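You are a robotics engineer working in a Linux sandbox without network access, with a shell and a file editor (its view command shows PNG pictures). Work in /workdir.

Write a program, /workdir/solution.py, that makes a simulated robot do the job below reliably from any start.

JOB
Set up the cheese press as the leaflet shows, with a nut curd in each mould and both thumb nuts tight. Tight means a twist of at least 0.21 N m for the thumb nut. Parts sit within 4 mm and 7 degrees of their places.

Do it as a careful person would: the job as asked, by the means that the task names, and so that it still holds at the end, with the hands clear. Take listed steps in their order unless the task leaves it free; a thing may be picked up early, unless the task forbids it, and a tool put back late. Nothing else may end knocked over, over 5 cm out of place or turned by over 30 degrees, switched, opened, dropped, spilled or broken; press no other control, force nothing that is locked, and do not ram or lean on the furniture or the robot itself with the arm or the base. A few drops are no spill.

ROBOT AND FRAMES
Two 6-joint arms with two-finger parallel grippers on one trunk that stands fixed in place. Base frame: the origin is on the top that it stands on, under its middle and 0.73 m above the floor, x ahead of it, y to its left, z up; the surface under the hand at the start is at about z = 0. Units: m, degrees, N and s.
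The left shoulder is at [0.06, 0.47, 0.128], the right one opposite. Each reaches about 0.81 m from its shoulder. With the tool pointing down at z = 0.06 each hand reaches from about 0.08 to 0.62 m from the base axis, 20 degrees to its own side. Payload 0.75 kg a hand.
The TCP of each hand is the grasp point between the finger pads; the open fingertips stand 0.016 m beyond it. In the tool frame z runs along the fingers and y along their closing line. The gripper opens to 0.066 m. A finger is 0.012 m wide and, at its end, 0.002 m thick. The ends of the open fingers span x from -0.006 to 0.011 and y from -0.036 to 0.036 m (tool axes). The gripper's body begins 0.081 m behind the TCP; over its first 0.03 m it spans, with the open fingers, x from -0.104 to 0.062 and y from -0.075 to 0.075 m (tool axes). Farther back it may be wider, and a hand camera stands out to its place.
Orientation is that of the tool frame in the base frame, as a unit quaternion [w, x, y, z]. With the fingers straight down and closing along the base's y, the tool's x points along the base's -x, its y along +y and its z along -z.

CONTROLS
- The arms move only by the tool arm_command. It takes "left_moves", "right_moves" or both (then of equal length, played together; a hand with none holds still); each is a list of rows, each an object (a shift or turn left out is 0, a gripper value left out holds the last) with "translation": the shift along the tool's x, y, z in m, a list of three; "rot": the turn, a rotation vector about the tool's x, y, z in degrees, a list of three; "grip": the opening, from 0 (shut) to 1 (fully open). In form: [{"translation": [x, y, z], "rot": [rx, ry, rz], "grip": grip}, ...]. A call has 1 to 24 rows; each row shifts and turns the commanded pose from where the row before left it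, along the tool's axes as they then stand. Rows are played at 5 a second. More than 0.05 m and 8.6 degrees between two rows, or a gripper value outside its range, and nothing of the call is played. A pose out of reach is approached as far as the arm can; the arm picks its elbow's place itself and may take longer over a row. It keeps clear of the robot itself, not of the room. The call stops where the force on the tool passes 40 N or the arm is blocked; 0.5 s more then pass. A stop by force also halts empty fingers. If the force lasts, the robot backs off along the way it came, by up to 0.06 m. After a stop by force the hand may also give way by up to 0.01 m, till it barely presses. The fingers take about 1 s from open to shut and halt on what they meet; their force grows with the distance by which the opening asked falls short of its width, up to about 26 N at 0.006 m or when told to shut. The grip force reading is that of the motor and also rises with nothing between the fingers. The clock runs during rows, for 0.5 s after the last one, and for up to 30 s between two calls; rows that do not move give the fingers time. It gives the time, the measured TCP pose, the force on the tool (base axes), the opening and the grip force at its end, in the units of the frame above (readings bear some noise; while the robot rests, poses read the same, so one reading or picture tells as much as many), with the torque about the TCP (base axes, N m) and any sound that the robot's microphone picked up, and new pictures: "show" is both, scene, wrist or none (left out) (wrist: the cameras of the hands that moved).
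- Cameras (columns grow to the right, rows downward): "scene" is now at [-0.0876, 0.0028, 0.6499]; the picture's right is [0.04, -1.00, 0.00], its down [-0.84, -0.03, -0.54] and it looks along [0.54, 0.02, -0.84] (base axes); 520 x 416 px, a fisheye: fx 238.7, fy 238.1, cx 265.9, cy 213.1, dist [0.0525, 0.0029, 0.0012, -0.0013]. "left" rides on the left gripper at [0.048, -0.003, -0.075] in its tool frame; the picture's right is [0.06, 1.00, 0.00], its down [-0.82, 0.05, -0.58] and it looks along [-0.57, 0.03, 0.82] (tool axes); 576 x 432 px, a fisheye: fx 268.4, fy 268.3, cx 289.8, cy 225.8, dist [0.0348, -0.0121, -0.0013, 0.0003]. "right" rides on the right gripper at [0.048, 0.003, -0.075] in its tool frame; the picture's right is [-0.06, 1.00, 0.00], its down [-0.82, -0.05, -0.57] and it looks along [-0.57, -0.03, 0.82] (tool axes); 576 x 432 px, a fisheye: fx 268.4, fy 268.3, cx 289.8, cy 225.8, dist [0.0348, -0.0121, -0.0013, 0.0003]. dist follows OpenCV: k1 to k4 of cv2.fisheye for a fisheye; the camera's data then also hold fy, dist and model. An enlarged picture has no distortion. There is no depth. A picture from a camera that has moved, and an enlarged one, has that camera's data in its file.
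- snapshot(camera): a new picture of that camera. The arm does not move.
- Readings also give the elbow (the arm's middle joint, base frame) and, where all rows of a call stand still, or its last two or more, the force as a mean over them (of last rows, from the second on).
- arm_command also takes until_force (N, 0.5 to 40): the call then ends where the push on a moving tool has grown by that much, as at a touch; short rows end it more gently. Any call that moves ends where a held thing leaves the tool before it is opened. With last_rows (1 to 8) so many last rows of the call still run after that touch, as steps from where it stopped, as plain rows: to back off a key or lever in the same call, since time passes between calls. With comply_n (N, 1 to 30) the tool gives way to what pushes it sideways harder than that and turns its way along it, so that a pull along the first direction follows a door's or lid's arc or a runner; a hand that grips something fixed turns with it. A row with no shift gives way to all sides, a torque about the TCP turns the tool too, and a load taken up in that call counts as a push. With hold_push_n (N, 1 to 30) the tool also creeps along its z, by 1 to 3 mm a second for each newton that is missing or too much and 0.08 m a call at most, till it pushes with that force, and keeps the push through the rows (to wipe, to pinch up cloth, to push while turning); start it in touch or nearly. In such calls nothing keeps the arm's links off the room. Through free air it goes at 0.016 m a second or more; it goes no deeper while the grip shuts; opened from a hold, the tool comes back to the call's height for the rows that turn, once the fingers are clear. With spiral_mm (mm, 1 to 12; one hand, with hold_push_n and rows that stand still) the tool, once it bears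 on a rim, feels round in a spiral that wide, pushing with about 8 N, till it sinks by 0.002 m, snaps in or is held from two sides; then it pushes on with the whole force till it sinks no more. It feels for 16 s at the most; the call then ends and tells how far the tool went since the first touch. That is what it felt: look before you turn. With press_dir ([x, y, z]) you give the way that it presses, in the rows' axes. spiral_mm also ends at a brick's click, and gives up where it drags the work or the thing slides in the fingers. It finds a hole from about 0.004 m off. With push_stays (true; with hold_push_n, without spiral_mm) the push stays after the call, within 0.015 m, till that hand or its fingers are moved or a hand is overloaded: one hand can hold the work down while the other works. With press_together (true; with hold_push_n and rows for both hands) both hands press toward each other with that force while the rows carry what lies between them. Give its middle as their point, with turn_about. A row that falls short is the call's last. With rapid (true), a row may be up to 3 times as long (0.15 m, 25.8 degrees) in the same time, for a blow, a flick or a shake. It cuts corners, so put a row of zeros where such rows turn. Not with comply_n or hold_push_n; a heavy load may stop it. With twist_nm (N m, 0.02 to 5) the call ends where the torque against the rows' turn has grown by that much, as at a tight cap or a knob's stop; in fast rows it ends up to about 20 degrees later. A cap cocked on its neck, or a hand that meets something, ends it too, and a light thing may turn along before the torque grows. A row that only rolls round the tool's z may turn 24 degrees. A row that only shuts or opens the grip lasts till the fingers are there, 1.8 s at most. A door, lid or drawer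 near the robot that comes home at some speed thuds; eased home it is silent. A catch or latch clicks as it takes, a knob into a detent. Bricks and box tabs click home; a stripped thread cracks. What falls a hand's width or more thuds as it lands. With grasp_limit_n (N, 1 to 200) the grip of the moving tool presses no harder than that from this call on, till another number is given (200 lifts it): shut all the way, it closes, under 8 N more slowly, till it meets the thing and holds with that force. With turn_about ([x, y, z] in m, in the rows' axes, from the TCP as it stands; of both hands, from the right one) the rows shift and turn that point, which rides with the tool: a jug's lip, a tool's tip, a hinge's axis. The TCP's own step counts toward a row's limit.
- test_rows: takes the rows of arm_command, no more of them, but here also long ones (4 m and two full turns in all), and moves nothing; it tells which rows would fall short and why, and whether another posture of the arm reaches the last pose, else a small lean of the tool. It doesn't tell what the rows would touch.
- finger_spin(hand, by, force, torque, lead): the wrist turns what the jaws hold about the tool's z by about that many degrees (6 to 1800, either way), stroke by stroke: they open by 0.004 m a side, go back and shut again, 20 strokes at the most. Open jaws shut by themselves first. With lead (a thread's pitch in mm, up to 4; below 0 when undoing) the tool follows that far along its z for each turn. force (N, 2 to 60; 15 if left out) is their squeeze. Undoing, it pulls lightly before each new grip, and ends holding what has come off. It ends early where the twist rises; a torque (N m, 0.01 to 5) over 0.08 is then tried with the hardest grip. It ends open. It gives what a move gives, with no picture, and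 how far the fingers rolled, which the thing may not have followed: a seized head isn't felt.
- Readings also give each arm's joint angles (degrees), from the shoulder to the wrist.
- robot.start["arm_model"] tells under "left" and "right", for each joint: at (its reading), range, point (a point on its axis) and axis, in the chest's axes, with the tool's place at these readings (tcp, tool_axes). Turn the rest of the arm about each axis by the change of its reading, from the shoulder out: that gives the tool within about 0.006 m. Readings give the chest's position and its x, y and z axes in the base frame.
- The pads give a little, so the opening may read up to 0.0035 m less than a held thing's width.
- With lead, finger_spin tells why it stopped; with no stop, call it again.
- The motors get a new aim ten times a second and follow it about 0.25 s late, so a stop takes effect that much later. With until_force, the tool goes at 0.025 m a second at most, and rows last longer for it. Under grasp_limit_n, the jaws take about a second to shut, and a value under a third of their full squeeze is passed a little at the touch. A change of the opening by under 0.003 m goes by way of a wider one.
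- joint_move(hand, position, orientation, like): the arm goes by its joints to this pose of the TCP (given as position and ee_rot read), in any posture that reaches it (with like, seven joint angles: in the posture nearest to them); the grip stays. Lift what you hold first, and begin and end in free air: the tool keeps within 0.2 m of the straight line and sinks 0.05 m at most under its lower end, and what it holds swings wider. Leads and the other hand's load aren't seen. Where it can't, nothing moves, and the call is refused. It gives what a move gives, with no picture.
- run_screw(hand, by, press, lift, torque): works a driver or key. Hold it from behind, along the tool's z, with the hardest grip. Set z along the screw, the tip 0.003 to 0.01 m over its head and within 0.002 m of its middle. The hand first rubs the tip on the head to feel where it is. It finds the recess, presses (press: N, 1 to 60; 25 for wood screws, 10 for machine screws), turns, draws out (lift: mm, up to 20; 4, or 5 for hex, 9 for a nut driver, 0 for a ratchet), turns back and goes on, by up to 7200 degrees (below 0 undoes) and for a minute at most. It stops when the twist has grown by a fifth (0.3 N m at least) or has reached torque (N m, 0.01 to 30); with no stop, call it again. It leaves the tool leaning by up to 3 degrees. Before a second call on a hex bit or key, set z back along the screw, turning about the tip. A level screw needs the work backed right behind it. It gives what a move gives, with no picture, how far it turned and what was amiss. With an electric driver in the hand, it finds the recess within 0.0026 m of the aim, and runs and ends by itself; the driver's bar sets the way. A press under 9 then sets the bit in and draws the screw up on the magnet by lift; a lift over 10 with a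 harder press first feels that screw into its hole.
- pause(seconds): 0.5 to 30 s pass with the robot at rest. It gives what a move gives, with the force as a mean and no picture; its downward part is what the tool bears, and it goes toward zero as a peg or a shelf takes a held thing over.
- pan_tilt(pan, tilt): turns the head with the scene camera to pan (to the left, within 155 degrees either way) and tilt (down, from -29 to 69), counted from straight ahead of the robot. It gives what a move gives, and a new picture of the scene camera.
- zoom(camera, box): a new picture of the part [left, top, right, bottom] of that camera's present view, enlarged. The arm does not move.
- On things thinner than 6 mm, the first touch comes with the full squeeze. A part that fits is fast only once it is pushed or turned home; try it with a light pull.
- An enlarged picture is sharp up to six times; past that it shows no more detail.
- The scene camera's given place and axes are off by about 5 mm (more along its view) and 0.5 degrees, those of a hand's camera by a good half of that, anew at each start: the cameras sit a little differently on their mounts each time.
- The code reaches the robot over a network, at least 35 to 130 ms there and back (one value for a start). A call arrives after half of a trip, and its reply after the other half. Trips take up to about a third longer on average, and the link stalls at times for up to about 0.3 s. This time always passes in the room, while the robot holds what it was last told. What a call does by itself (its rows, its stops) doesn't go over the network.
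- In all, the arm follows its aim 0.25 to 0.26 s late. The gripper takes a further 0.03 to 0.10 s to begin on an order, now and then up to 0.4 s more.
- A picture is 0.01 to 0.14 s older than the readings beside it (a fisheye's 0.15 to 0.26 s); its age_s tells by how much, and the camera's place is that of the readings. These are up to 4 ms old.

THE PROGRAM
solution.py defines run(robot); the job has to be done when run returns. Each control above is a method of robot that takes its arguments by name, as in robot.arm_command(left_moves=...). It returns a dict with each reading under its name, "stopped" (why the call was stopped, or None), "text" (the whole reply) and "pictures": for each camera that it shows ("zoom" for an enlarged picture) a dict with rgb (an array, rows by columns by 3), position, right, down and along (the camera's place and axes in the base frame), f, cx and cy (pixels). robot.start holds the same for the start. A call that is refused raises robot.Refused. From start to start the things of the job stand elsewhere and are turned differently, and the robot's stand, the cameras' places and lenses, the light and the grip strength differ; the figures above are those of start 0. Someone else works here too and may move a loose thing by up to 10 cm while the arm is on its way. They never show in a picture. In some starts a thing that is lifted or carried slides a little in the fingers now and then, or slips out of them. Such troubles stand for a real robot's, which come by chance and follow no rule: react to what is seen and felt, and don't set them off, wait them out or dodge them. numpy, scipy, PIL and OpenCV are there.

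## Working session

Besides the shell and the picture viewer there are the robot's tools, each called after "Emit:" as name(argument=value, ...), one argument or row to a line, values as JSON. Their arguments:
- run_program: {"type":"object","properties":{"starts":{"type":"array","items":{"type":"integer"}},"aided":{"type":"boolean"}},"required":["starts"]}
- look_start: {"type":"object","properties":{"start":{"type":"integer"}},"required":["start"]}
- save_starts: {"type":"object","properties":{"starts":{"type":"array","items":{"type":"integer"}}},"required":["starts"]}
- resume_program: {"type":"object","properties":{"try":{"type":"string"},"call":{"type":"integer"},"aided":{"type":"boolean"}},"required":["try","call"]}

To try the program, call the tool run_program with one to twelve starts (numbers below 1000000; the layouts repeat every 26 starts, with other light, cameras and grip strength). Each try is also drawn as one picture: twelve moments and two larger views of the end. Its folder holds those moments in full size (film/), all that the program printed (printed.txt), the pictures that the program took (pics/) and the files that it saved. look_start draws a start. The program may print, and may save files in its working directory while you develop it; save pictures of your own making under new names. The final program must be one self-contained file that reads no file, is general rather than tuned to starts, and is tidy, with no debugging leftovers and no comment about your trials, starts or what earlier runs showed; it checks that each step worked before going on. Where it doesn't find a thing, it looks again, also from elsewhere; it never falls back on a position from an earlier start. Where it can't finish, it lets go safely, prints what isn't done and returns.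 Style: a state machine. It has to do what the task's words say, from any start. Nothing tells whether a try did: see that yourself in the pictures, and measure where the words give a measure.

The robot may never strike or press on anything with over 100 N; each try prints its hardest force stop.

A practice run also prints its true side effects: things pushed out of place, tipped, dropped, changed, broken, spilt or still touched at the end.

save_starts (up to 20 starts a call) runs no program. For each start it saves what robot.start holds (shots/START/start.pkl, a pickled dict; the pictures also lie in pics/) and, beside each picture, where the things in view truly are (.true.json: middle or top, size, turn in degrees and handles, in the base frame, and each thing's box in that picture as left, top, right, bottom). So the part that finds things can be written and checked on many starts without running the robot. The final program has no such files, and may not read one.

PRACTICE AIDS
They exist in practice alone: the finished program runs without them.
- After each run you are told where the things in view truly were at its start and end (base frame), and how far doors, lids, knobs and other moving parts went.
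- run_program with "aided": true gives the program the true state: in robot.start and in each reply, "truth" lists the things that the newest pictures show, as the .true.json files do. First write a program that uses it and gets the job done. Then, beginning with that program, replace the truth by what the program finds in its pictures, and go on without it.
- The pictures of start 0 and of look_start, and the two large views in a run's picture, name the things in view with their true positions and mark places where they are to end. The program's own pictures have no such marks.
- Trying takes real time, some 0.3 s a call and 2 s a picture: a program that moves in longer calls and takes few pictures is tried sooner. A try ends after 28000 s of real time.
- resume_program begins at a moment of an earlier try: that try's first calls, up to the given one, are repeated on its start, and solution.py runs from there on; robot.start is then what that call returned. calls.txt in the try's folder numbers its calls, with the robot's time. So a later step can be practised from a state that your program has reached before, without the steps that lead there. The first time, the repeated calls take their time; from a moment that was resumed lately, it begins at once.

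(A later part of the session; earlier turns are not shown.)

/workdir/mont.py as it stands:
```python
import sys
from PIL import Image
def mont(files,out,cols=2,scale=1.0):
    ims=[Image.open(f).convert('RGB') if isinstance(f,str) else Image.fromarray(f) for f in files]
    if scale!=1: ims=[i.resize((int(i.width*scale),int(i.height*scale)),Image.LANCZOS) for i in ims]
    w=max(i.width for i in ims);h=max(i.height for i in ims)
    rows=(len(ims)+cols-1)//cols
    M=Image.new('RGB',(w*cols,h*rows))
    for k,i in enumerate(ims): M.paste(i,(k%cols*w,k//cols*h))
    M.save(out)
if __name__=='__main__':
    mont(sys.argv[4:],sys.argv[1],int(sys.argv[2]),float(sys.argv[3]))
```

View /workdir/v/a.png

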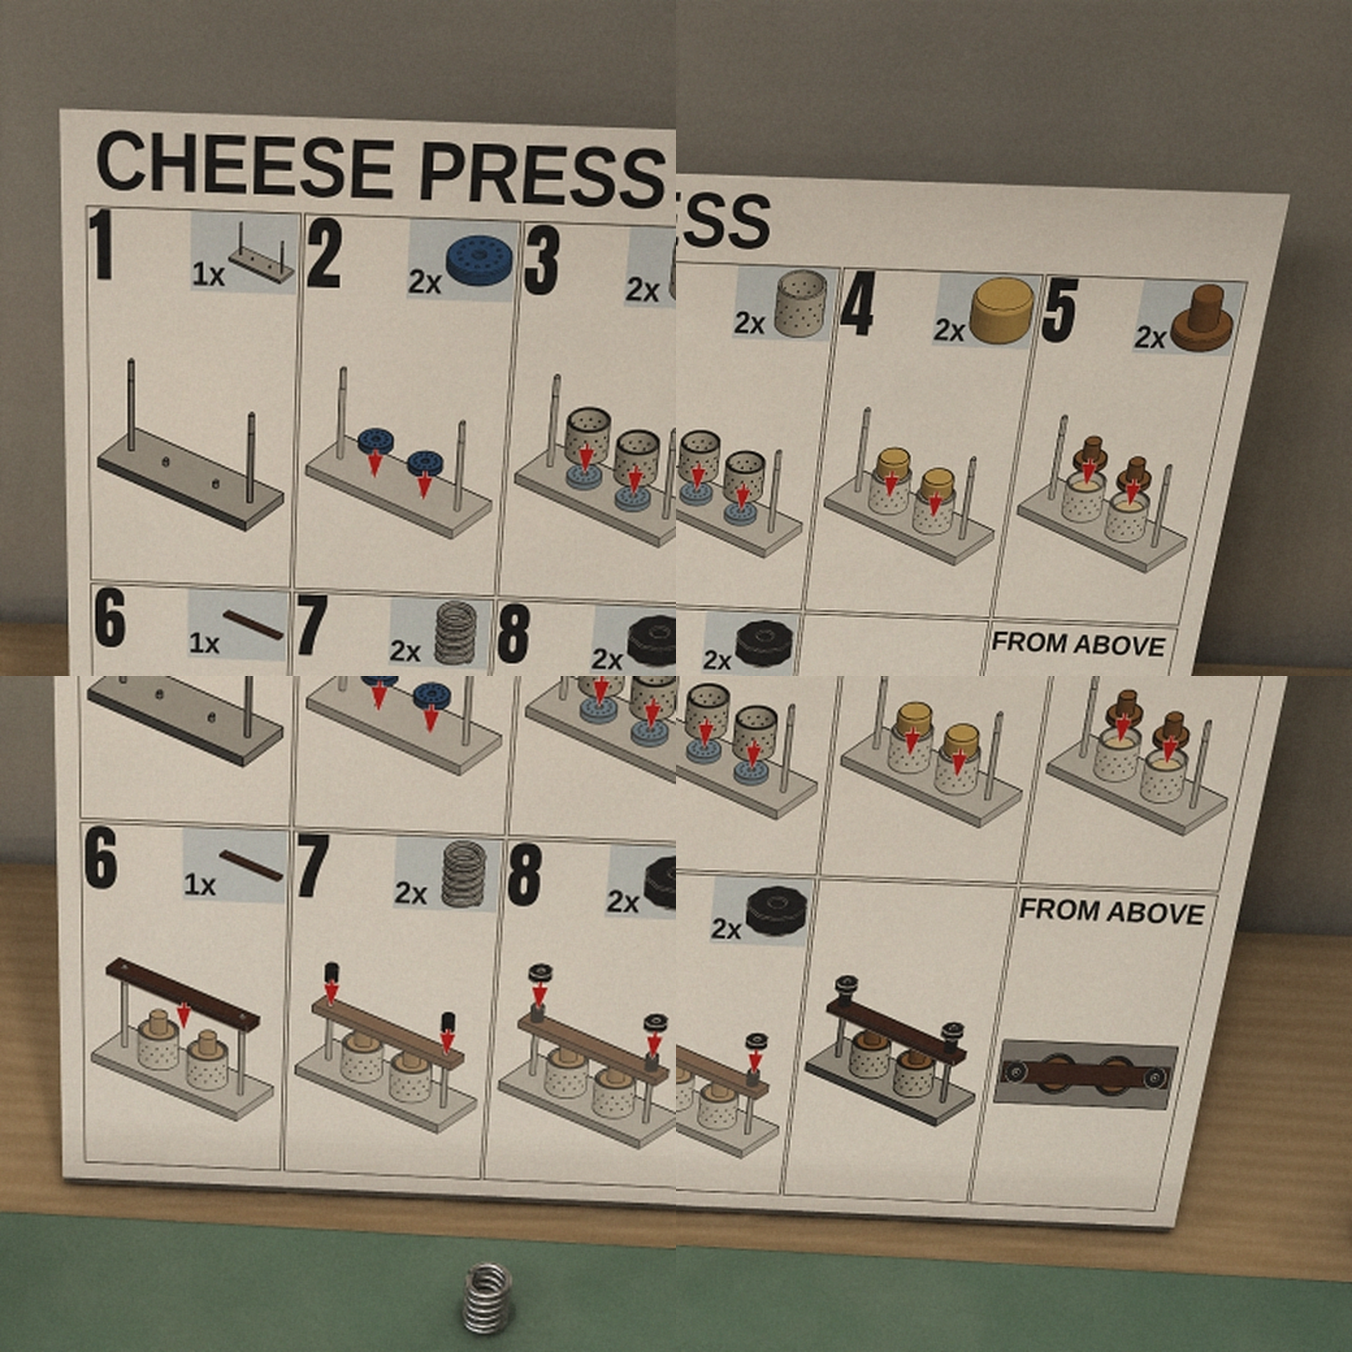

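View /workdir/v/b.png

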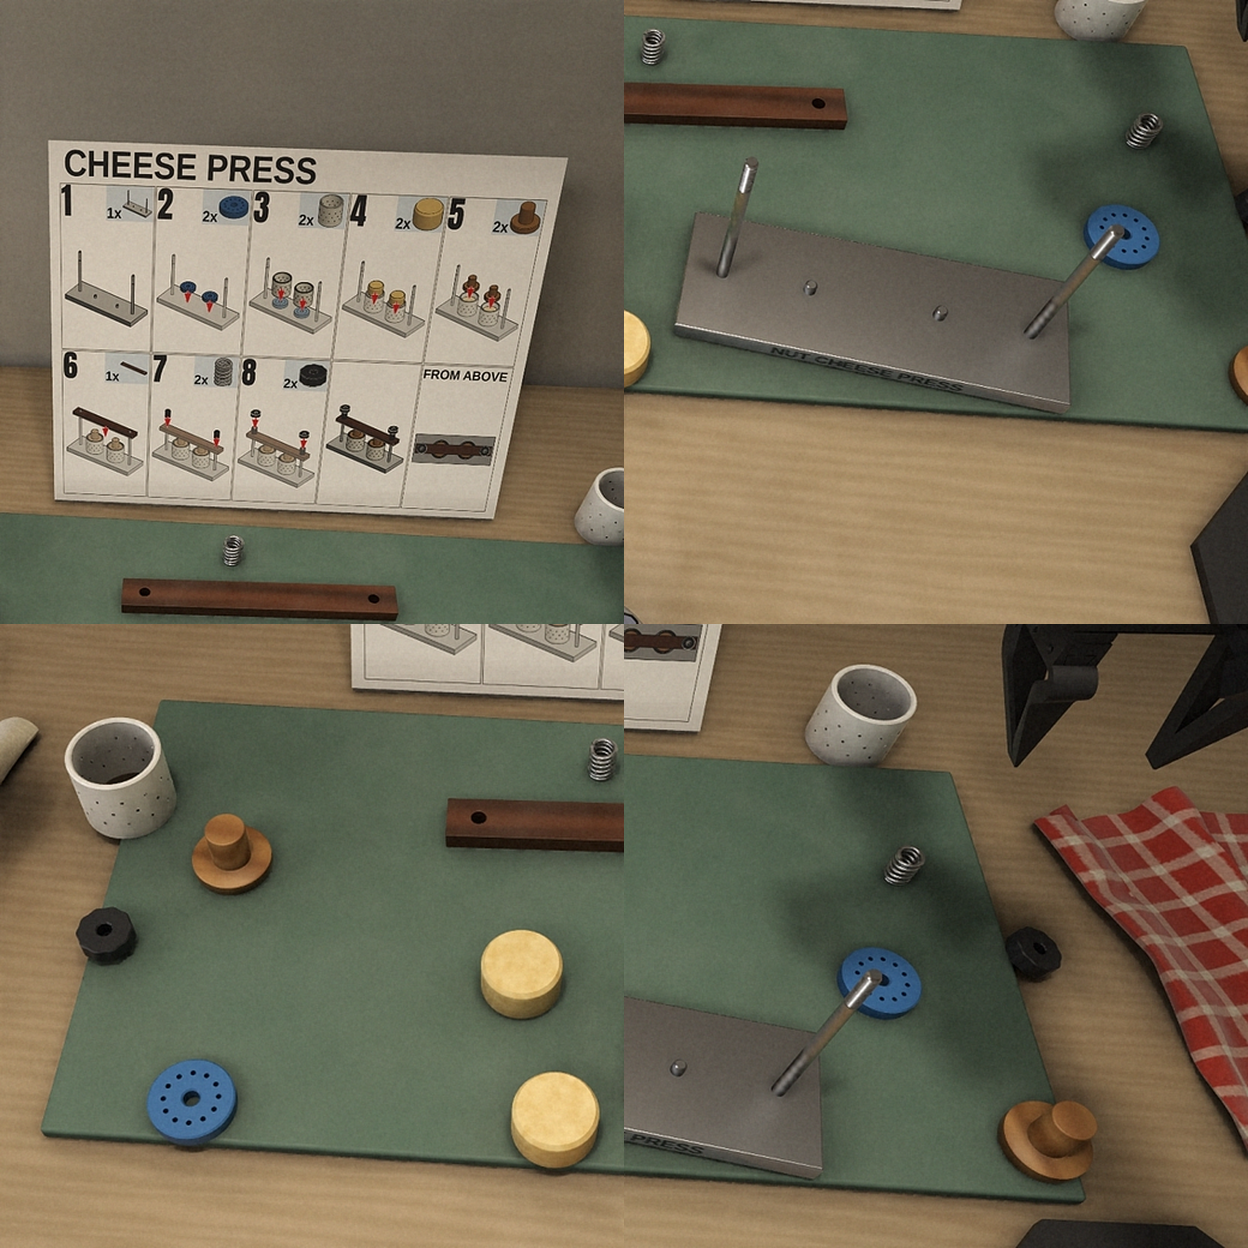

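```bash
cd /workdir; python3 mont.py v/a.png 3 1 shots/{1,2,3,4,5,6,7,8,9,10,11,12}/pics/000_scene.png; python3 - <<'E'
import json,pickle
print(open('shots/1/pics/000_scene.true.json').read()[:700])
for s in range(13):
    T={}
    for c in ['scene','left','right']:
        t=json.load(open(f'shots/{s}/pics/000_{c}.true.json'))
        if isinstance(t,dict): t=t.get('things',t)
        for o in t: T[(o['name'],tuple(o.get('centre',[])))]=o
    st=pickle.load(open(f'shots/{s}/start.pkl','rb'))
    print('==',s,st['left_position'],st['right_position'],st['head pan, tilt'],st['chest position'])
    print('; '.join(f"{o['name'].split()[-1]} {o['centre'][0]:.2f},{o['centre'][1]:.2f},{o.get('foot_top_z',[0])[0]*1000:.0f}"+(f" y{o['yaw']:.0f}" if o['name'] in('press base','cross bar','leaflet') else '')+(f" TILT{o['tilt']}" if o.get('tilt') else '') for k,o in sorted(T.items())))
E
python3 -c "
import cv2,scipy,numpy;print(cv2.__version__,scipy.__version__,numpy.__version__)
import importlib
for m in ['torch','sklearn','mujoco','matplotlib','numba','jax']:
    print(m,importlib.util.find_spec(m))"; which gcc cc g++
```

```text
{"time_s": 0.0, "things": [{"name": "press base", "centre": [0.347, -0.128, 0.083], "size": [0.25, 0.09, 0.146], "yaw": 90.0, "tilt": 0, "foot_top_z": [0.01, 0.156], "box": [202, 196, 283, 260]}, {"name": "drain disc", "centre": [0.385, 0.216, 0.015], "size": [0.048, 0.048, 0.01], "yaw": 28.0, "tilt": 0, "foot_top_z": [0.01, 0.02], "box": [134, 253, 150, 267]}, {"name": "drain disc", "centre": [0.45, -0.435, 0.015], "size": [0.048, 0.048, 0.01], "yaw": 107.0, "tilt": 0, "foot_top_z": [0.01, 0.02], "box": [302, 184, 314, 194]}, {"name": "cheese mould", "centre": [0.178, 0.028, 0.032], "size": [0.058, 0.058, 0.05], "yaw": 0.0, "tilt": 18, "foot_top_z": [0.0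, 0.065], "box": [199, 286, 222, 307]
== 0 [0.3328, 0.1224, 0.2683] [0.3235, -0.1441, 0.2288] [2.2, 57.5] [0.0001, 0.0002, 0.1279]
mould 0.42,0.26,10; mould 0.53,-0.40,0; bar 0.41,-0.07,10 y91; disc 0.21,0.18,10; disc 0.31,-0.37,10; board 0.34,-0.10,0; leaflet 0.62,-0.08,0 y-90; curd 0.20,-0.02,10; curd 0.29,0.00,10; base 0.24,-0.19,10 y-100; spring 0.40,-0.40,10; spring 0.46,-0.04,10; nut 0.31,0.25,10; nut 0.34,-0.47,-3 TILT15; follower 0.21,-0.44,10; follower 0.37,0.18,10
== 1 [0.3299, 0.1301, 0.229] [0.3423, -0.0893, 0.2279] [-23.7, 50.6] [0.0, -0.0002, 0.1281]
mould 0.16,-0.26,-2 TILT12; mould 0.18,0.03,0 TILT18; bar 0.42,-0.11,10 y-90; disc 0.39,0.22,10; disc 0.45,-0.43,10; board 0.35,-0.11,0; leaflet 0.62,-0.11,0 y-90; curd 0.18,0.20,-1 TILT21; curd 0.24,-0.10,10; base 0.35,-0.13,10 y90; spring 0.32,0.20,10; spring 0.48,-0.29,10; nut 0.27,0.25,10; nut 0.55,-0.39,0; follower 0.29,-0.48,-3 TILT26; follower 0.48,0.01,10
== 2 [0.3298, 0.258, 0.2817] [0.3475, -0.0682, 0.2264] [12.2, 39.4] [-0.0001, 0.0001, 0.128]
mould 0.41,-0.41,10; mould 0.43,0.16,10; bar 0.42,-0.06,10 y-91; disc 0.14,0.12,0; disc 0.28,-0.34,10; board 0.34,-0.06,0; leaflet 0.63,-0.02,0 y-89; curd 0.17,-0.12,-4 TILT22; curd 0.35,0.23,10; base 0.30,-0.06,10 y-91; spring 0.16,-0.02,-3 TILT90; spring 0.29,0.14,10; nut 0.47,-0.14,10; nut 0.50,0.29,10; follower 0.20,-0.30,10; follower 0.28,0.27,10
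== 3 [0.3423, 0.2409, 0.262] [0.3458, -0.0772, 0.227] [9.3, 42.8] [-0.0001, -0.0, 0.1279]
mould 0.26,0.02,10; mould 0.51,0.35,-3 TILT13; bar 0.46,0.08,10 y98; disc 0.17,0.20,-2 TILT14; disc 0.39,-0.35,10; board 0.35,-0.01,0; leaflet 0.64,-0.01,0 y-90; curd 0.25,-0.39,-2 TILT17; curd 0.36,0.22,10; base 0.24,-0.13,7 y-170 TILT1; spring 0.17,0.25,-3 TILT90; spring 0.50,-0.08,10; nut 0.29,0.31,10; nut 0.38,-0.29,10; follower 0.17,0.02,0; follower 0.39,0.36,-1 TILT19
== 4 [0.3494, 0.2311, 0.2284] [0.3439, -0.0855, 0.2262] [5.0, 68.8] [-0.0, 0.0, 0.1279]
mould 0.34,0.29,10; mould 0.51,-0.43,-3 TILT13; cloth 0.36,0.45,0; bar 0.42,-0.17,10 y-105; disc 0.20,0.26,10; disc 0.27,-0.34,10; board 0.35,-0.06,0; curd 0.18,-0.09,-2 TILT21; curd 0.42,0.06,10; base 0.30,-0.06,10 y-90; spring 0.17,0.03,0; spring 0.39,-0.42,10; nut 0.24,-0.25,10; nut 0.26,0.11,10; follower 0.19,-0.36,10; follower 0.49,0.23,10
== 5 [0.3261, 0.263, 0.2949] [0.3451, -0.079, 0.2267] [3.8, 63.4] [-0.0, -0.0001, 0.1279]
mould 0.17,0.17,-2 TILT14; mould 0.19,-0.07,10; bar 0.42,-0.01,10 y-90; disc 0.19,0.27,10; disc 0.19,-0.30,10; board 0.35,-0.01,0; leaflet 0.62,-0.01,0 y-90; curd 0.43,0.16,10; curd 0.43,-0.37,10; base 0.30,-0.01,10 y-90; spring 0.26,0.36,0; spring 0.27,-0.30,10; nut 0.49,-0.05,10; nut 0.51,0.33,10; follower 0.28,-0.24,10; follower 0.35,0.29,10
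== 6 [0.3355, 0.3861, 0.2657] [0.3959, -0.47, 0.2045] [-13.3, 50.4] [-0.0002, 0.0, 0.1281]
mould 0.30,0.28,10; mould 0.54,-0.34,-2 TILT12; cloth 0.36,0.50,0; bar 0.42,-0.01,10 y-90; disc 0.18,-0.28,-1 TILT17; disc 0.18,0.28,-3 TILT18; curd 0.16,-0.10,0; curd 0.16,0.18,0; base 0.28,0.06,10 y-80; spring 0.31,-0.18,10; spring 0.34,0.37,0; cloth 0.34,-0.51,0; nut 0.35,-0.12,10; nut 0.50,0.33,10; follower 0.40,0.15,10; follower 0.43,-0.27,10
== 7 [0.3377, 0.1063, 0.2279] [0.3956, -0.4694, 0.2233] [7.9, 46.0] [0.0001, 0.0, 0.1279]
mould 0.17,0.06,-2 TILT12; mould 0.38,-0.37,10; bar 0.48,-0.13,10 y-100; disc 0.18,-0.32,-3 TILT22; disc 0.41,0.06,10; board 0.35,-0.11,0; curd 0.18,-0.39,-1 TILT19; curd 0.52,0.18,-2 TILT20; base 0.29,-0.15,10 y41; spring 0.41,0.27,-3 TILT90; spring 0.48,-0.33,10; cloth 0.34,-0.61,0; nut 0.18,0.20,-3 TILT15; nut 0.46,-0.43,10; follower 0.22,-0.46,10; follower 0.32,0.21,10
== 8 [0.2841, 0.2119, 0.2876] [0.3444, -0.082, 0.2263] [28.0, 63.1] [-0.0, -0.0, 0.1282]
mould 0.16,0.32,-2 TILT11; mould 0.54,-0.28,0 TILT10; bar 0.48,0.01,10 y-100; disc 0.32,-0.25,10; disc 0.38,0.32,10; board 0.35,0.03,0; leaflet 0.63,0.03,0 y-91; curd 0.44,-0.26,10; curd 0.46,0.41,-2 TILT20; base 0.30,0.03,10 y-90; spring 0.19,0.02,10; spring 0.38,0.16,10; nut 0.19,-0.14,10; nut 0.35,0.23,10; follower 0.19,-0.25,10; follower 0.47,0.25,10
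== 9 [0.333, 0.2536, 0.263] [0.3492, -0.0587, 0.2267] [-16.1, 53.8] [-0.0001, -0.0001, 0.1279]
mould 0.21,0.33,10; mould 0.35,-0.35,10; bar 0.42,-0.01,10 y-90; disc 0.31,0.19,10; disc 0.43,-0.28,10; board 0.35,-0.01,0; leaflet 0.62,-0.01,0 y-90; curd 0.48,0.35,10; curd 0.52,-0.35,-3 TILT19; base 0.25,0.07,7 y173 TILT1; spring 0.48,-0.02,10; spring 0.54,0.23,0; nut 0.16,0.24,0; nut 0.34,-0.07,10; follower 0.17,-0.11,0 TILT15; follower 0.44,0.22,10
== 10 [0.363, 0.2088, 0.2284] [0.3358, -0.1133, 0.2535] [20.6, 68.8] [-0.0, 0.0, 0.1281]
mould 0.27,0.32,10; mould 0.51,-0.37,-2 TILT13; bar 0.42,-0.01,10 y-90; disc 0.19,-0.34,-3 TILT26; disc 0.40,0.36,-3 TILT16; board 0.35,-0.01,0; leaflet 0.63,-0.02,0 y-91; curd 0.26,-0.28,10; curd 0.36,0.22,10; base 0.30,-0.01,10 y-90; spring 0.17,-0.02,0; spring 0.27,-0.34,10; nut 0.18,-0.12,-4 TILT16; nut 0.50,0.18,10; follower 0.37,-0.33,10; follower 0.44,0.21,10
== 11 [0.4171, 0.4064, 0.2556] [0.2895, -0.0138, 0.2264] [21.4, 49.9] [-0.0, 0.0001, 0.1281]
mould 0.45,0.30,10; mould 0.52,-0.32,-3 TILT13; cloth 0.36,0.55,0; bar 0.44,0.06,10 y-73; disc 0.15,-0.27,0; disc 0.29,0.28,10; board 0.35,0.04,0; curd 0.18,0.24,-1 TILT19; curd 0.18,-0.15,-1 TILT22; base 0.30,0.04,10 y-90; spring 0.24,-0.29,10; spring 0.32,0.22,10; nut 0.20,0.36,10; nut 0.31,-0.31,10; follower 0.17,0.16,-2 TILT15; follower 0.18,0.01,-2 TILT23
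== 12 [0.3681, 0.1996, 0.227] [0.3439, -0.0854, 0.2269] [-21.0, 57.2] [0.0, -0.0, 0.1278]
mould 0.38,-0.31,10; mould 0.54,0.21,-2 TILT12; cloth 0.36,0.40,0; bar 0.42,-0.11,10 y-90; disc 0.14,-0.02,0; disc 0.42,-0.44,10; board 0.35,-0.11,0; curd 0.22,-0.01,10; curd 0.27,0.23,10; base 0.30,-0.11,10 y-90; spring 0.18,-0.31,0; spring 0.30,0.11,10; nut 0.22,-0.16,10; nut 0.38,0.18,10; follower 0.33,-0.40,10; follower 0.42,0.05,10
4.12.0 1.16.1 2.3.5
torch None
sklearn None
matplotlib None
numba None
jax Nonewhich: no gcc in (/usr/local/sbin:/usr/local/bin:/usr/sbin:/usr/bin:/sbin:/bin)
which: no cc in (/usr/local/sbin:/usr/local/bin:/usr/sbin:/usr/bin:/sbin:/bin)
which: no g++ in (/usr/local/sbin:/usr/local/bin:/usr/sbin:/usr/bin:/sbin:/bin)
```

View /workdir/v/a.png

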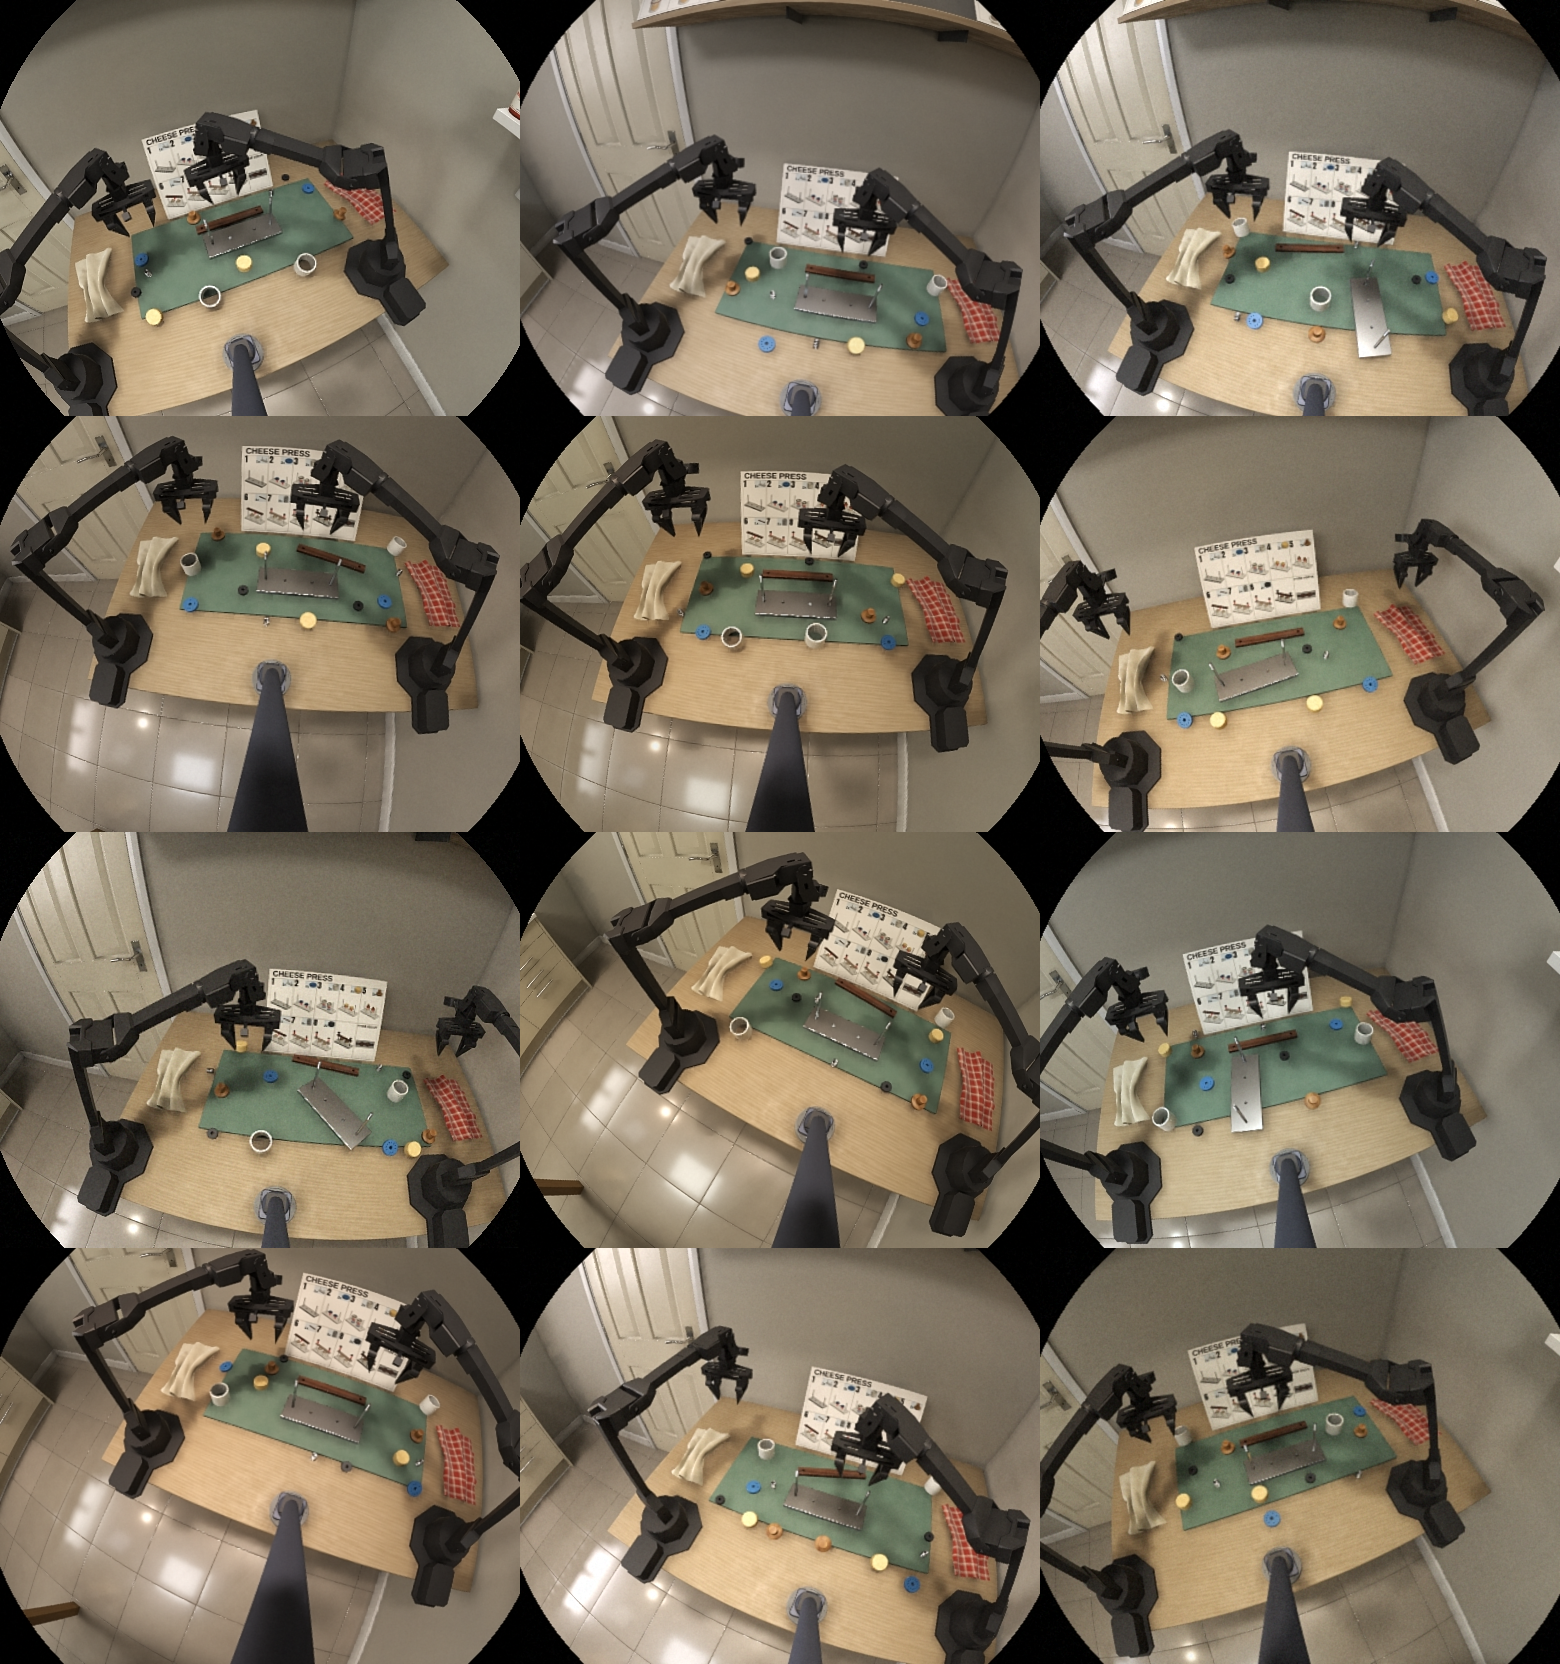

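```bash
cd /workdir; cat > solution.py <<'E'
import numpy as np, pickle, time
from PIL import Image
from scipy.spatial.transform import Rotation as Rot
np.set_printoptions(precision=2,suppress=True,linewidth=200)
D=np.diag([-1.,1,-1])
def pose(r,h):
    q=r[h+'_ee_rot']; return np.array(r[h+'_position']),Rot.from_quat(q[1:]+q[:1]).as_matrix()
def quat(R):
    q=Rot.from_matrix(R).as_quat(); return [float(q[3]),*map(float,q[:3])]
def pr(tag,r,h='right'):
    p,R=pose(r,h); print(tag,r['clock'],p*1000,Rot.from_matrix(R@D).as_rotvec(degrees=True),r[h+'_wrist_force'],r[h+'_joint angles'],r['stopped'])
def run(robot):
    t0=time.time()
    pr('start',robot.start)
    for i in range(3): pr('zero',robot.arm_command(right_moves=[{}]))
    print(robot.test_rows(right_moves=[{"translation":[0,0,0.01]}])['text'])
    print(robot.test_rows(right_moves=[{"translation":[-0.6,0,0.01]}])['text'])
    r=robot.joint_move(hand='right',position=[0.33,-0.1,0.22],orientation=quat(D)); pr('jm',r); print(r['text'][:200])
    for i in range(2): pr('zero',robot.arm_command(right_moves=[{}]))
    pr('pause',robot.pause(seconds=2))
    for ax in range(3):
        for s in (1,-1):
            for i in range(8):
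                t=[0,0,0];t[ax]=s*0.001
                pr(f'ax{ax} {s}',robot.arm_command(right_moves=[{"translation":t}]))
    print('real',time.time()-t0)
    r=robot.pan_tilt(pan=0,tilt=50)
    # left camera looks at the right gripper
    Rl=Rot.from_euler('z',-90,degrees=True).as_matrix()@D@Rot.from_euler('y',-75,degrees=True).as_matrix()
    r=robot.joint_move(hand='left',position=[0.33,0.13,0.28],orientation=quat(Rl)); pr('left',r,'left')
    out=[]
    for yaw in (0,45,90,135,-45):
        Rr=Rot.from_euler('z',yaw,degrees=True).as_matrix()@D
        r=robot.joint_move(hand='right',position=[0.33,-0.1,0.2],orientation=quat(Rr)); pr('jm',r)
        a=robot.snapshot(camera='left'); b=robot.zoom(camera='left',box=[170,0,410,240]); c=robot.zoom(camera='scene',box=[250,110,380,240])
        out.append((r,a['pictures'],b['pictures'],c['pictures']))
    print(a.keys(),b.keys())
    for g in (0.7,0.3,0):
        r=robot.arm_command(right_moves=[{"grip":g}],show='wrist'); b=robot.zoom(camera='left',box=[170,0,410,240]);out.append((r,b['pictures']))
    pickle.dump(out,open('out.pkl','wb'))
    print('real',time.time()-t0, r['clock'])
E
```

```text
(no output)
```

Emit:
run_program(
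  starts=[0],
)

```text
start 0: the program ran to its end; ended at 66 s after 85 calls; force stops 0; side effects: none; picture: runs/003_start0/film.png
truly, at the start (base frame, m): press base middle [0.244, -0.188, 0.083], turned -100.0 degrees; drain disc middle [0.209, 0.179, 0.015], turned 125.0 degrees; drain disc middle [0.31, -0.369, 0.015], turned 46.0 degrees; cheese mould middle [0.418, 0.256, 0.035], turned -14.0 degrees; cheese mould middle [0.527, -0.401, 0.025], turned 159.0 degrees; nut curd middle [0.294, 0.003, 0.024], turned -63.0 degrees; nut curd middle [0.204, -0.019, 0.024], turned -178.0 degrees; wooden follower middle [0.373, 0.183, 0.028], turned 84.0 degrees; wooden follower middle [0.207, -0.44, 0.028], turned -165.0 degrees; press spring middle [0.459, -0.044, 0.022], turned 65.0 degrees; press spring middle [0.398, -0.402, 0.022], turned 111.0 degrees; cross bar middle [0.41, -0.067, 0.016], turned 91.0 degrees; thumb nut middle [0.311, 0.247, 0.018], turned -25.0 degrees; thumb nut middle [0.34, -0.474, 0.01], turned -155.0 degrees; green prep board middle [0.342, -0.102, 0.005], turned -91.0 degrees; leaflet middle [0.624, -0.084, 0.133], turned -90.0 degrees
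truly, at the end (base frame, m): press base middle [0.244, -0.188, 0.083], turned -100.0 degrees; drain disc middle [0.209, 0.179, 0.015], turned 125.0 degrees; drain disc middle [0.31, -0.369, 0.015], turned 46.0 degrees; cheese mould middle [0.418, 0.256, 0.035], turned -14.0 degrees; cheese mould middle [0.527, -0.401, 0.025], turned 159.0 degrees; nut curd middle [0.294, 0.003, 0.024], turned -63.0 degrees; nut curd middle [0.204, -0.019, 0.024], turned -178.0 degrees; wooden follower middle [0.373, 0.183, 0.028], turned 84.0 degrees; wooden follower middle [0.207, -0.44, 0.028], turned -165.0 degrees; press spring middle [0.459, -0.044, 0.022], turned 65.0 degrees; press spring middle [0.398, -0.402, 0.022], turned 111.0 degrees; cross bar middle [0.41, -0.067, 0.016], turned 91.0 degrees; thumb nut middle [0.311, 0.247, 0.018], turned -25.0 degrees; thumb nut middle [0.34, -0.474, 0.01], turned -155.0 degrees; green prep board middle [0.342, -0.102, 0.005], turned -91.0 degrees; leaflet middle [0.624, -0.084, 0.133], turned -90.0 degrees
one
ax2 1 37.1 [330.1 -97.5 203.4] [-1.49  0.92  0.  ] [5.4, 7.4, 3.9] [54.1, 21.9, 0.0, 64.6, -0.1, 95.4, 54.0] None
ax2 1 37.9 [330.1 -97.5 202.6] [-1.49  0.92  0.  ] [5.1, 6.8, 3.9] [54.1, 21.8, 0.0, 64.7, -0.1, 95.3, 54.0] None
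ax2 1 38.8 [330.3 -97.4 201.2] [-1.49  0.92  0.  ] [4.5, 7.8, 3.8] [54.1, 21.8, 0.0, 65.0, -0.1, 95.0, 54.0] None
ax2 1 39.6 [330.4 -97.3 200.7] [-1.49  0.92  0.  ] [4.5, 8.0, 3.8] [54.1, 21.8, 0.0, 65.1, -0.1, 94.8, 54.0] None
ax2 1 40.4 [330.4 -97.2 199.6] [-1.49  0.92  0.  ] [4.8, 7.6, 3.4] [54.1, 21.8, 0.0, 65.4, -0.1, 94.6, 54.0] None
ax2 1 41.2 [330.5 -97.5 198.7] [-1.38  0.92  0.  ] [4.8, 7.5, 3.7] [54.1, 21.8, 0.0, 65.6, -0.1, 94.3, 54.0] None
ax2 -1 42.0 [330.5 -97.6 198.6] [-1.38  0.92  0.  ] [2.4, 3.6, 0.5] [54.1, 21.8, 0.0, 65.6, -0.1, 94.3, 54.0] None
ax2 -1 42.9 [330.4 -97.8 198.7] [-1.49  0.92  0.  ] [1.1, 2.3, -1.4] [54.0, 21.8, 0.0, 65.6, -0.1, 94.4, 54.0] None
ax2 -1 43.8 [330.3 -98.5 198.8] [-1.6   1.03  0.  ] [1.6, 1.9, -2.2] [54.0, 21.7, 0.0, 65.6, -0.1, 94.6, 54.0] None
ax2 -1 44.6 [330. -99. 199.] [-1.72  1.15  0.  ] [0.3, 0.4, -2.1] [54.0, 21.7, 0.0, 65.6, -0.1, 94.7, 53.9] None
ax2 -1 45.4 [329.3 -99.7 199.5] [-1.95  1.26  0.  ] [-2.1, -2.7, -4.2] [54.0, 21.7, 0.0, 65.6, -0.1, 95.0, 53.9] None
ax2 -1 46.4 [329.5 -99.5 200.8] [-1.95  1.26  0.  ] [-2.9, -3.0, -4.8] [54.0, 21.7, 0.0, 65.3, -0.1, 95.2, 53.9] None
ax2 -1 47.2 [329.7 -99.4 202.3] [-1.83  1.15  0.  ] [-2.5, -2.9, -4.4] [54.0, 21.7, 0.0, 65.0, -0.1, 95.4, 53.9] None
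ax2 -1 48.0 [329.6 -99.5 203.2] [-1.83  1.15  0.  ] [-2.7, -3.7, -3.4] [54.0, 21.7, 0.0, 64.9, -0.1, 95.6, 53.9] None
real 23.76347017288208
left 52.0 [333.1 127.3 266.1] [-58.33 -55.64 -75.4 ] [6.8, -3.3, -0.7] [28.7, -4.6, 0.0, 116.0, 83.4, 58.7, -103.7] None
jm 52.9 [330.5 -98.2 188.3] [-1.38  0.92  0.  ] [4.4, 7.3, 3.7] [54.0, 21.6, 0.0, 67.8, -0.1, 92.3, 53.9] None
jm 54.8 [330.2 -98.9 185.4] [-1.06  1.65 44.66] [3.4, 4.0, 1.4] [53.9, 21.6, 0.0, 68.4, 0.0, 91.9, 9.2] None
jm 56.6 [330.3 -99.2 185.7] [-0.38  2.16 89.83] [1.1, 1.1, -1.3] [53.9, 21.6, 0.0, 68.4, -0.1, 91.9, -36.0] None
jm 58.4 [330.5 -98.9 185.9] [  0.58   2.19 134.81] [2.6, 4.4, 1.0] [53.9, 21.5, 0.0, 68.4, -0.1, 91.8, -80.9] None
jm 61.9 [329.8 -99.8 186.1] [ -2.     0.47 -44.56] [-2.8, -1.8, -2.9] [53.9, 21.5, 0.0, 68.5, 0.1, 92.1, 98.4] None
dict_keys(['stopped', 'text', 'taken', 'pictures']) dict_keys(['stopped', 'text', '1.69 times; it has an f, cx and cy of its own', 'pictures'])
real 48.80010986328125 66.1
```

```bash
cd /workdir; cat runs/002_start0/printed.txt; ls runs/002_start0/pics | grep png | tr '\n' ' '
```

```text
cat: runs/002_start0/printed.txt: No such file or directory
ls: cannot access 'runs/002_start0/pics': No such file or directory
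```

```bash
cd /workdir; head -55 runs/003_start0/printed.txt; ls runs/003_start0/pics | grep png | tr '\n' ' '; python3 mont.py v/a.png 4 0.75 $(ls runs/003_start0/pics/*zoom.png | head -12)
```

```text
start 0.0 [ 323.5 -144.1  228.8] [-0.57  0.34  0.11] [0.0, -0.2, 0.0] [51.1, 12.4, 0.0, 73.8, 0.0, 94.6, 51.0] None
zero 0.8 [ 323.7 -143.8  228.7] [-0.46  0.34  0.11] [1.2, 1.4, 1.6] [51.1, 12.4, 0.0, 73.8, 0.0, 94.5, 51.0] None
zero 1.6 [ 323.7 -143.8  228.6] [-0.46  0.34  0.11] [1.5, 2.0, 0.7] [51.1, 12.4, 0.0, 73.8, 0.0, 94.5, 51.0] None
zero 2.5 [ 323.7 -143.8  228.6] [-0.46  0.34  0.11] [1.5, 2.5, 1.1] [51.1, 12.4, 0.0, 73.8, 0.0, 94.5, 51.0] None
every row is in reach
right hand would fall short: row 1 (row 1: the arm is stretched; short by 0.452 m and 0.0 degrees; no clear posture reaches the last pose from here)
jm 3.7 [ 329.6 -102.7  214.5] [-0.69  0.34  0.11] [-5.3, -8.3, -4.4] [53.8, 20.2, 0.0, 64.9, 0.0, 95.7, 53.6] None
clock: 3.7
left_position: [0.3327, 0.1224, 0.2687]
left_ee_rot: [-0.003, 0.001, 1.0, 0.005]
left_wrist_force: [-2.3, 2.5, -1.7]
left_torque: [-0.1, -0.14, 0.02]
left_width: 0.066
left_finger_force: 0.
zero 4.5 [ 329.9 -101.8  214.4] [-0.69  0.34  0.11] [-5.9, -7.7, -4.1] [53.8, 20.4, 0.0, 64.7, 0.0, 95.7, 53.7] None
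zero 5.3 [ 329.9 -101.6  214.5] [-0.57  0.46  0.11] [-5.1, -7.0, -4.0] [53.8, 20.4, 0.0, 64.7, 0.0, 95.7, 53.7] None
pause 7.9 [ 330.  -101.2  214.8] [-0.57  0.34  0.11] [-4.6, -6.4, -3.2] [53.8, 20.4, 0.0, 64.6, 0.0, 95.7, 53.7] None
ax0 1 8.8 [ 330.  -101.1  214.9] [-0.57  0.34  0.11] [-4.8, -4.9, -3.4] [53.8, 20.4, 0.0, 64.5, 0.0, 95.7, 53.7] None
ax0 1 9.6 [ 329.  -100.6  214.6] [-0.57  0.34  0.11] [3.0, 1.6, 2.2] [54.0, 20.4, 0.0, 64.5, -0.1, 95.7, 53.8] None
ax0 1 10.4 [ 328.6 -100.5  213.4] [-0.69  0.46  0.11] [2.6, 3.3, 2.8] [54.0, 20.5, 0.0, 64.8, -0.1, 95.7, 53.9] None
ax0 1 11.2 [ 327.3 -100.   213.3] [-0.8   0.46  0.11] [1.7, 1.5, 2.1] [54.2, 20.5, 0.0, 64.8, -0.1, 95.7, 54.1] None
ax0 1 12.1 [326.9 -99.8 213.1] [-0.8   0.46  0.11] [3.2, 3.7, 3.2] [54.3, 20.5, 0.0, 64.8, -0.1, 95.6, 54.1] None
ax0 1 12.9 [326.1 -99.7 212.4] [-0.92  0.46  0.11] [4.0, 3.6, 3.4] [54.3, 20.5, 0.0, 65.0, -0.1, 95.6, 54.2] None
ax0 1 13.7 [324.5 -99.2 211.5] [-1.03  0.57  0.11] [3.8, 4.3, 3.7] [54.5, 20.5, 0.0, 65.1, -0.1, 95.6, 54.4] None
ax0 1 14.5 [323.  -99.  209.6] [-1.15  0.8   0.11] [4.5, 5.9, 2.9] [54.7, 20.5, 0.0, 65.6, -0.1, 95.5, 54.6] None
ax0 -1 15.3 [323.  -98.9 208.8] [-1.15  0.8   0.11] [4.5, 4.6, 4.2] [54.7, 20.4, 0.0, 65.7, -0.1, 95.3, 54.6] None
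ax0 -1 16.4 [323.  -99.  208.7] [-1.26  0.8   0.11] [0.0, -0.5, 0.6] [54.7, 20.4, 0.0, 65.7, -0.1, 95.3, 54.6] None
ax0 -1 17.2 [323.6 -99.4 208.9] [-1.15  0.8   0.11] [-1.9, -3.7, -2.0] [54.6, 20.4, 0.0, 65.7, -0.1, 95.3, 54.5] None
ax0 -1 18.0 [324.2 -99.6 209. ] [-1.15  0.69  0.11] [-3.2, -2.2, -2.1] [54.5, 20.4, 0.0, 65.7, -0.1, 95.3, 54.4] None
ax0 -1 18.9 [325.  -99.9 211.3] [-1.15  0.57  0.11] [-5.8, -5.9, -5.2] [54.4, 20.4, 0.0, 65.2, -0.1, 95.6, 54.3] None
ax0 -1 19.7 [ 326.  -100.2  212. ] [-0.92  0.57  0.11] [-5.7, -5.9, -4.2] [54.3, 20.4, 0.0, 65.1, -0.1, 95.6, 54.2] None
ax0 -1 20.5 [ 326.8 -100.3  212.1] [-0.92  0.57  0.11] [-5.9, -6.2, -3.8] [54.2, 20.4, 0.0, 65.1, -0.1, 95.6, 54.1] None
ax0 -1 21.3 [ 327.6 -100.7  212.3] [-0.92  0.46  0.11] [-5.2, -7.0, -4.2] [54.1, 20.5, 0.0, 65.0, -0.1, 95.6, 54.0] None
ax1 1 22.1 [ 328.2 -100.3  214.1] [-0.69  0.34  0.11] [-5.0, -7.1, -3.3] [54.1, 20.5, 0.0, 64.6, -0.1, 95.8, 54.0] None
ax1 1 22.9 [328.6 -99.7 214.2] [-0.69  0.34  0.11] [-5.9, -8.9, -4.8] [54.1, 20.6, 0.0, 64.3, -0.1, 95.8, 54.0] None
ax1 1 23.9 [328.9 -99.2 214.4] [-0.69  0.34  0.11] [-5.5, -9.6, -4.6] [54.1, 20.8, 0.0, 64.1, -0.1, 95.9, 54.0] None
ax1 1 24.8 [329.7 -98.2 213.6] [-0.69  0.34  0.11] [-5.3, -9.1, -4.5] [54.1, 21.1, 0.0, 63.8, -0.1, 96.0, 54.0] None
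ax1 1 25.6 [329.6 -97.2 213.8] [-0.69  0.34  0.11] [-6.5, -8.1, -5.0] [54.2, 21.2, 0.0, 63.6, -0.1, 96.0, 54.1] None
ax1 1 26.4 [329.4 -95.8 214. ] [-0.69  0.34  0.11] [-5.3, -8.7, -4.2] [54.3, 21.4, 0.0, 63.2, -0.1, 96.1, 54.2] None
ax1 1 27.2 [329.  -94.9 213.8] [-0.69  0.34  0.11] [-5.5, -9.4, -4.3] [54.4, 21.6, 0.0, 62.9, -0.1, 96.3, 54.3] None
ax1 1 28.1 [329.5 -93.8 213.7] [-0.69  0.34  0.11] [-5.2, -8.5, -5.4] [54.4, 21.9, 0.0, 62.5, -0.1, 96.5, 54.3] None
ax1 -1 28.9 [329.5 -93.7 213.8] [-0.69  0.34  0.11] [-2.3, -4.1, -1.4] [54.4, 21.9, 0.0, 62.4, -0.1, 96.5, 54.3] None
ax1 -1 29.7 [329.5 -93.6 213.8] [-0.69  0.34  0.11] [-0.2, -0.7, 0.5] [54.4, 21.9, 0.0, 62.4, -0.1, 96.5, 54.3] None
ax1 -1 30.5 [329.5 -93.6 213.6] [-0.69  0.46  0.11] [2.1, 3.4, 3.4] [54.4, 21.9, 0.0, 62.4, -0.1, 96.5, 54.3] None
ax1 -1 31.4 [329.4 -94.  212.6] [-0.92  0.46  0.11] [3.4, 4.6, 2.9] [54.4, 21.9, 0.0, 62.7, -0.1, 96.4, 54.3] None
ax1 -1 32.2 [329.  -94.6 211.7] [-1.03  0.57  0.11] [3.4, 5.6, 3.6] [54.4, 21.9, 0.0, 62.9, -0.1, 96.4, 54.3] None
ax1 -1 33.0 [329.  -95.2 209.8] [-1.26  0.69  0.11] [4.1, 6.0, 3.7] [54.4, 21.9, 0.0, 63.2, -0.1, 96.3, 54.2] None
ax1 -1 33.8 [330.  -96.1 208.5] [-1.26  0.69  0.11] [4.4, 6.2, 4.1] [54.2, 21.9, 0.0, 63.5, -0.1, 96.1, 54.1] None
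ax1 -1 34.6 [329.9 -96.8 206.8] [-1.38  0.92  0.11] [4.8, 6.9, 4.5] [54.2, 21.9, 0.0, 63.8, -0.1, 95.9, 54.1] None
ax2 1 35.5 [329.9 -96.9 205.8] [-1.38  0.92  0.  ] [4.3, 6.5, 4.6] [54.2, 21.9, 0.0, 64.0, -0.1, 95.7, 54.0] None
ax2 1 36.3 [330.  -97.6 203.9] [-1.49  1.03  0.  ] [4.2, 7.1, 3.5] [54.1, 21.9, 0.0, 64.4, -0.1, 95.5, 54.0] None
ax2 1 37.1 [330.1 -97.5 203.4] [-1.49  0.92  0.  ] [5.4, 7.4, 3.9] [54.1, 21.9, 0.0, 64.6, -0.1, 95.4, 54.0] None
ax2 1 37.9 [330.1 -97.5 202.6] [-1.49  0.92  0.  ] [5.1, 6.8, 3.9] [54.1, 21.8, 0.0, 64.7, -0.1, 95.3, 54.0] None
ax2 1 38.8 [330.3 -97.4 201.2] [-1.49  0.92  0.  ] [4.5, 7.8, 3.8] [54.1, 21.8, 0.0, 65.0, -0.1, 95.0, 54.0] None
ax2 1 39.6 [330.4 -97.3 200.7] [-1.49  0.92  0.  ] [4.5, 8.0, 3.8] [54.1, 21.8, 0.0, 65.1, -0.1, 94.8, 54.0] None
000_left.png 000_right.png 000_scene.png 066_scene.png 069_left.png 070_zoom.png 071_zoom.png 074_left.png 075_zoom.png 076_zoom.png 078_left.png 079_zoom.png 080_zoom.png 082_left.png 083_zoom.png 084_zoom.png 087_left.png 088_zoom.png 089_zoom.png 090_right.png 091_zoom.png 092_right.png 093_zoom.png 094_right.png 095_zoom.png 
```

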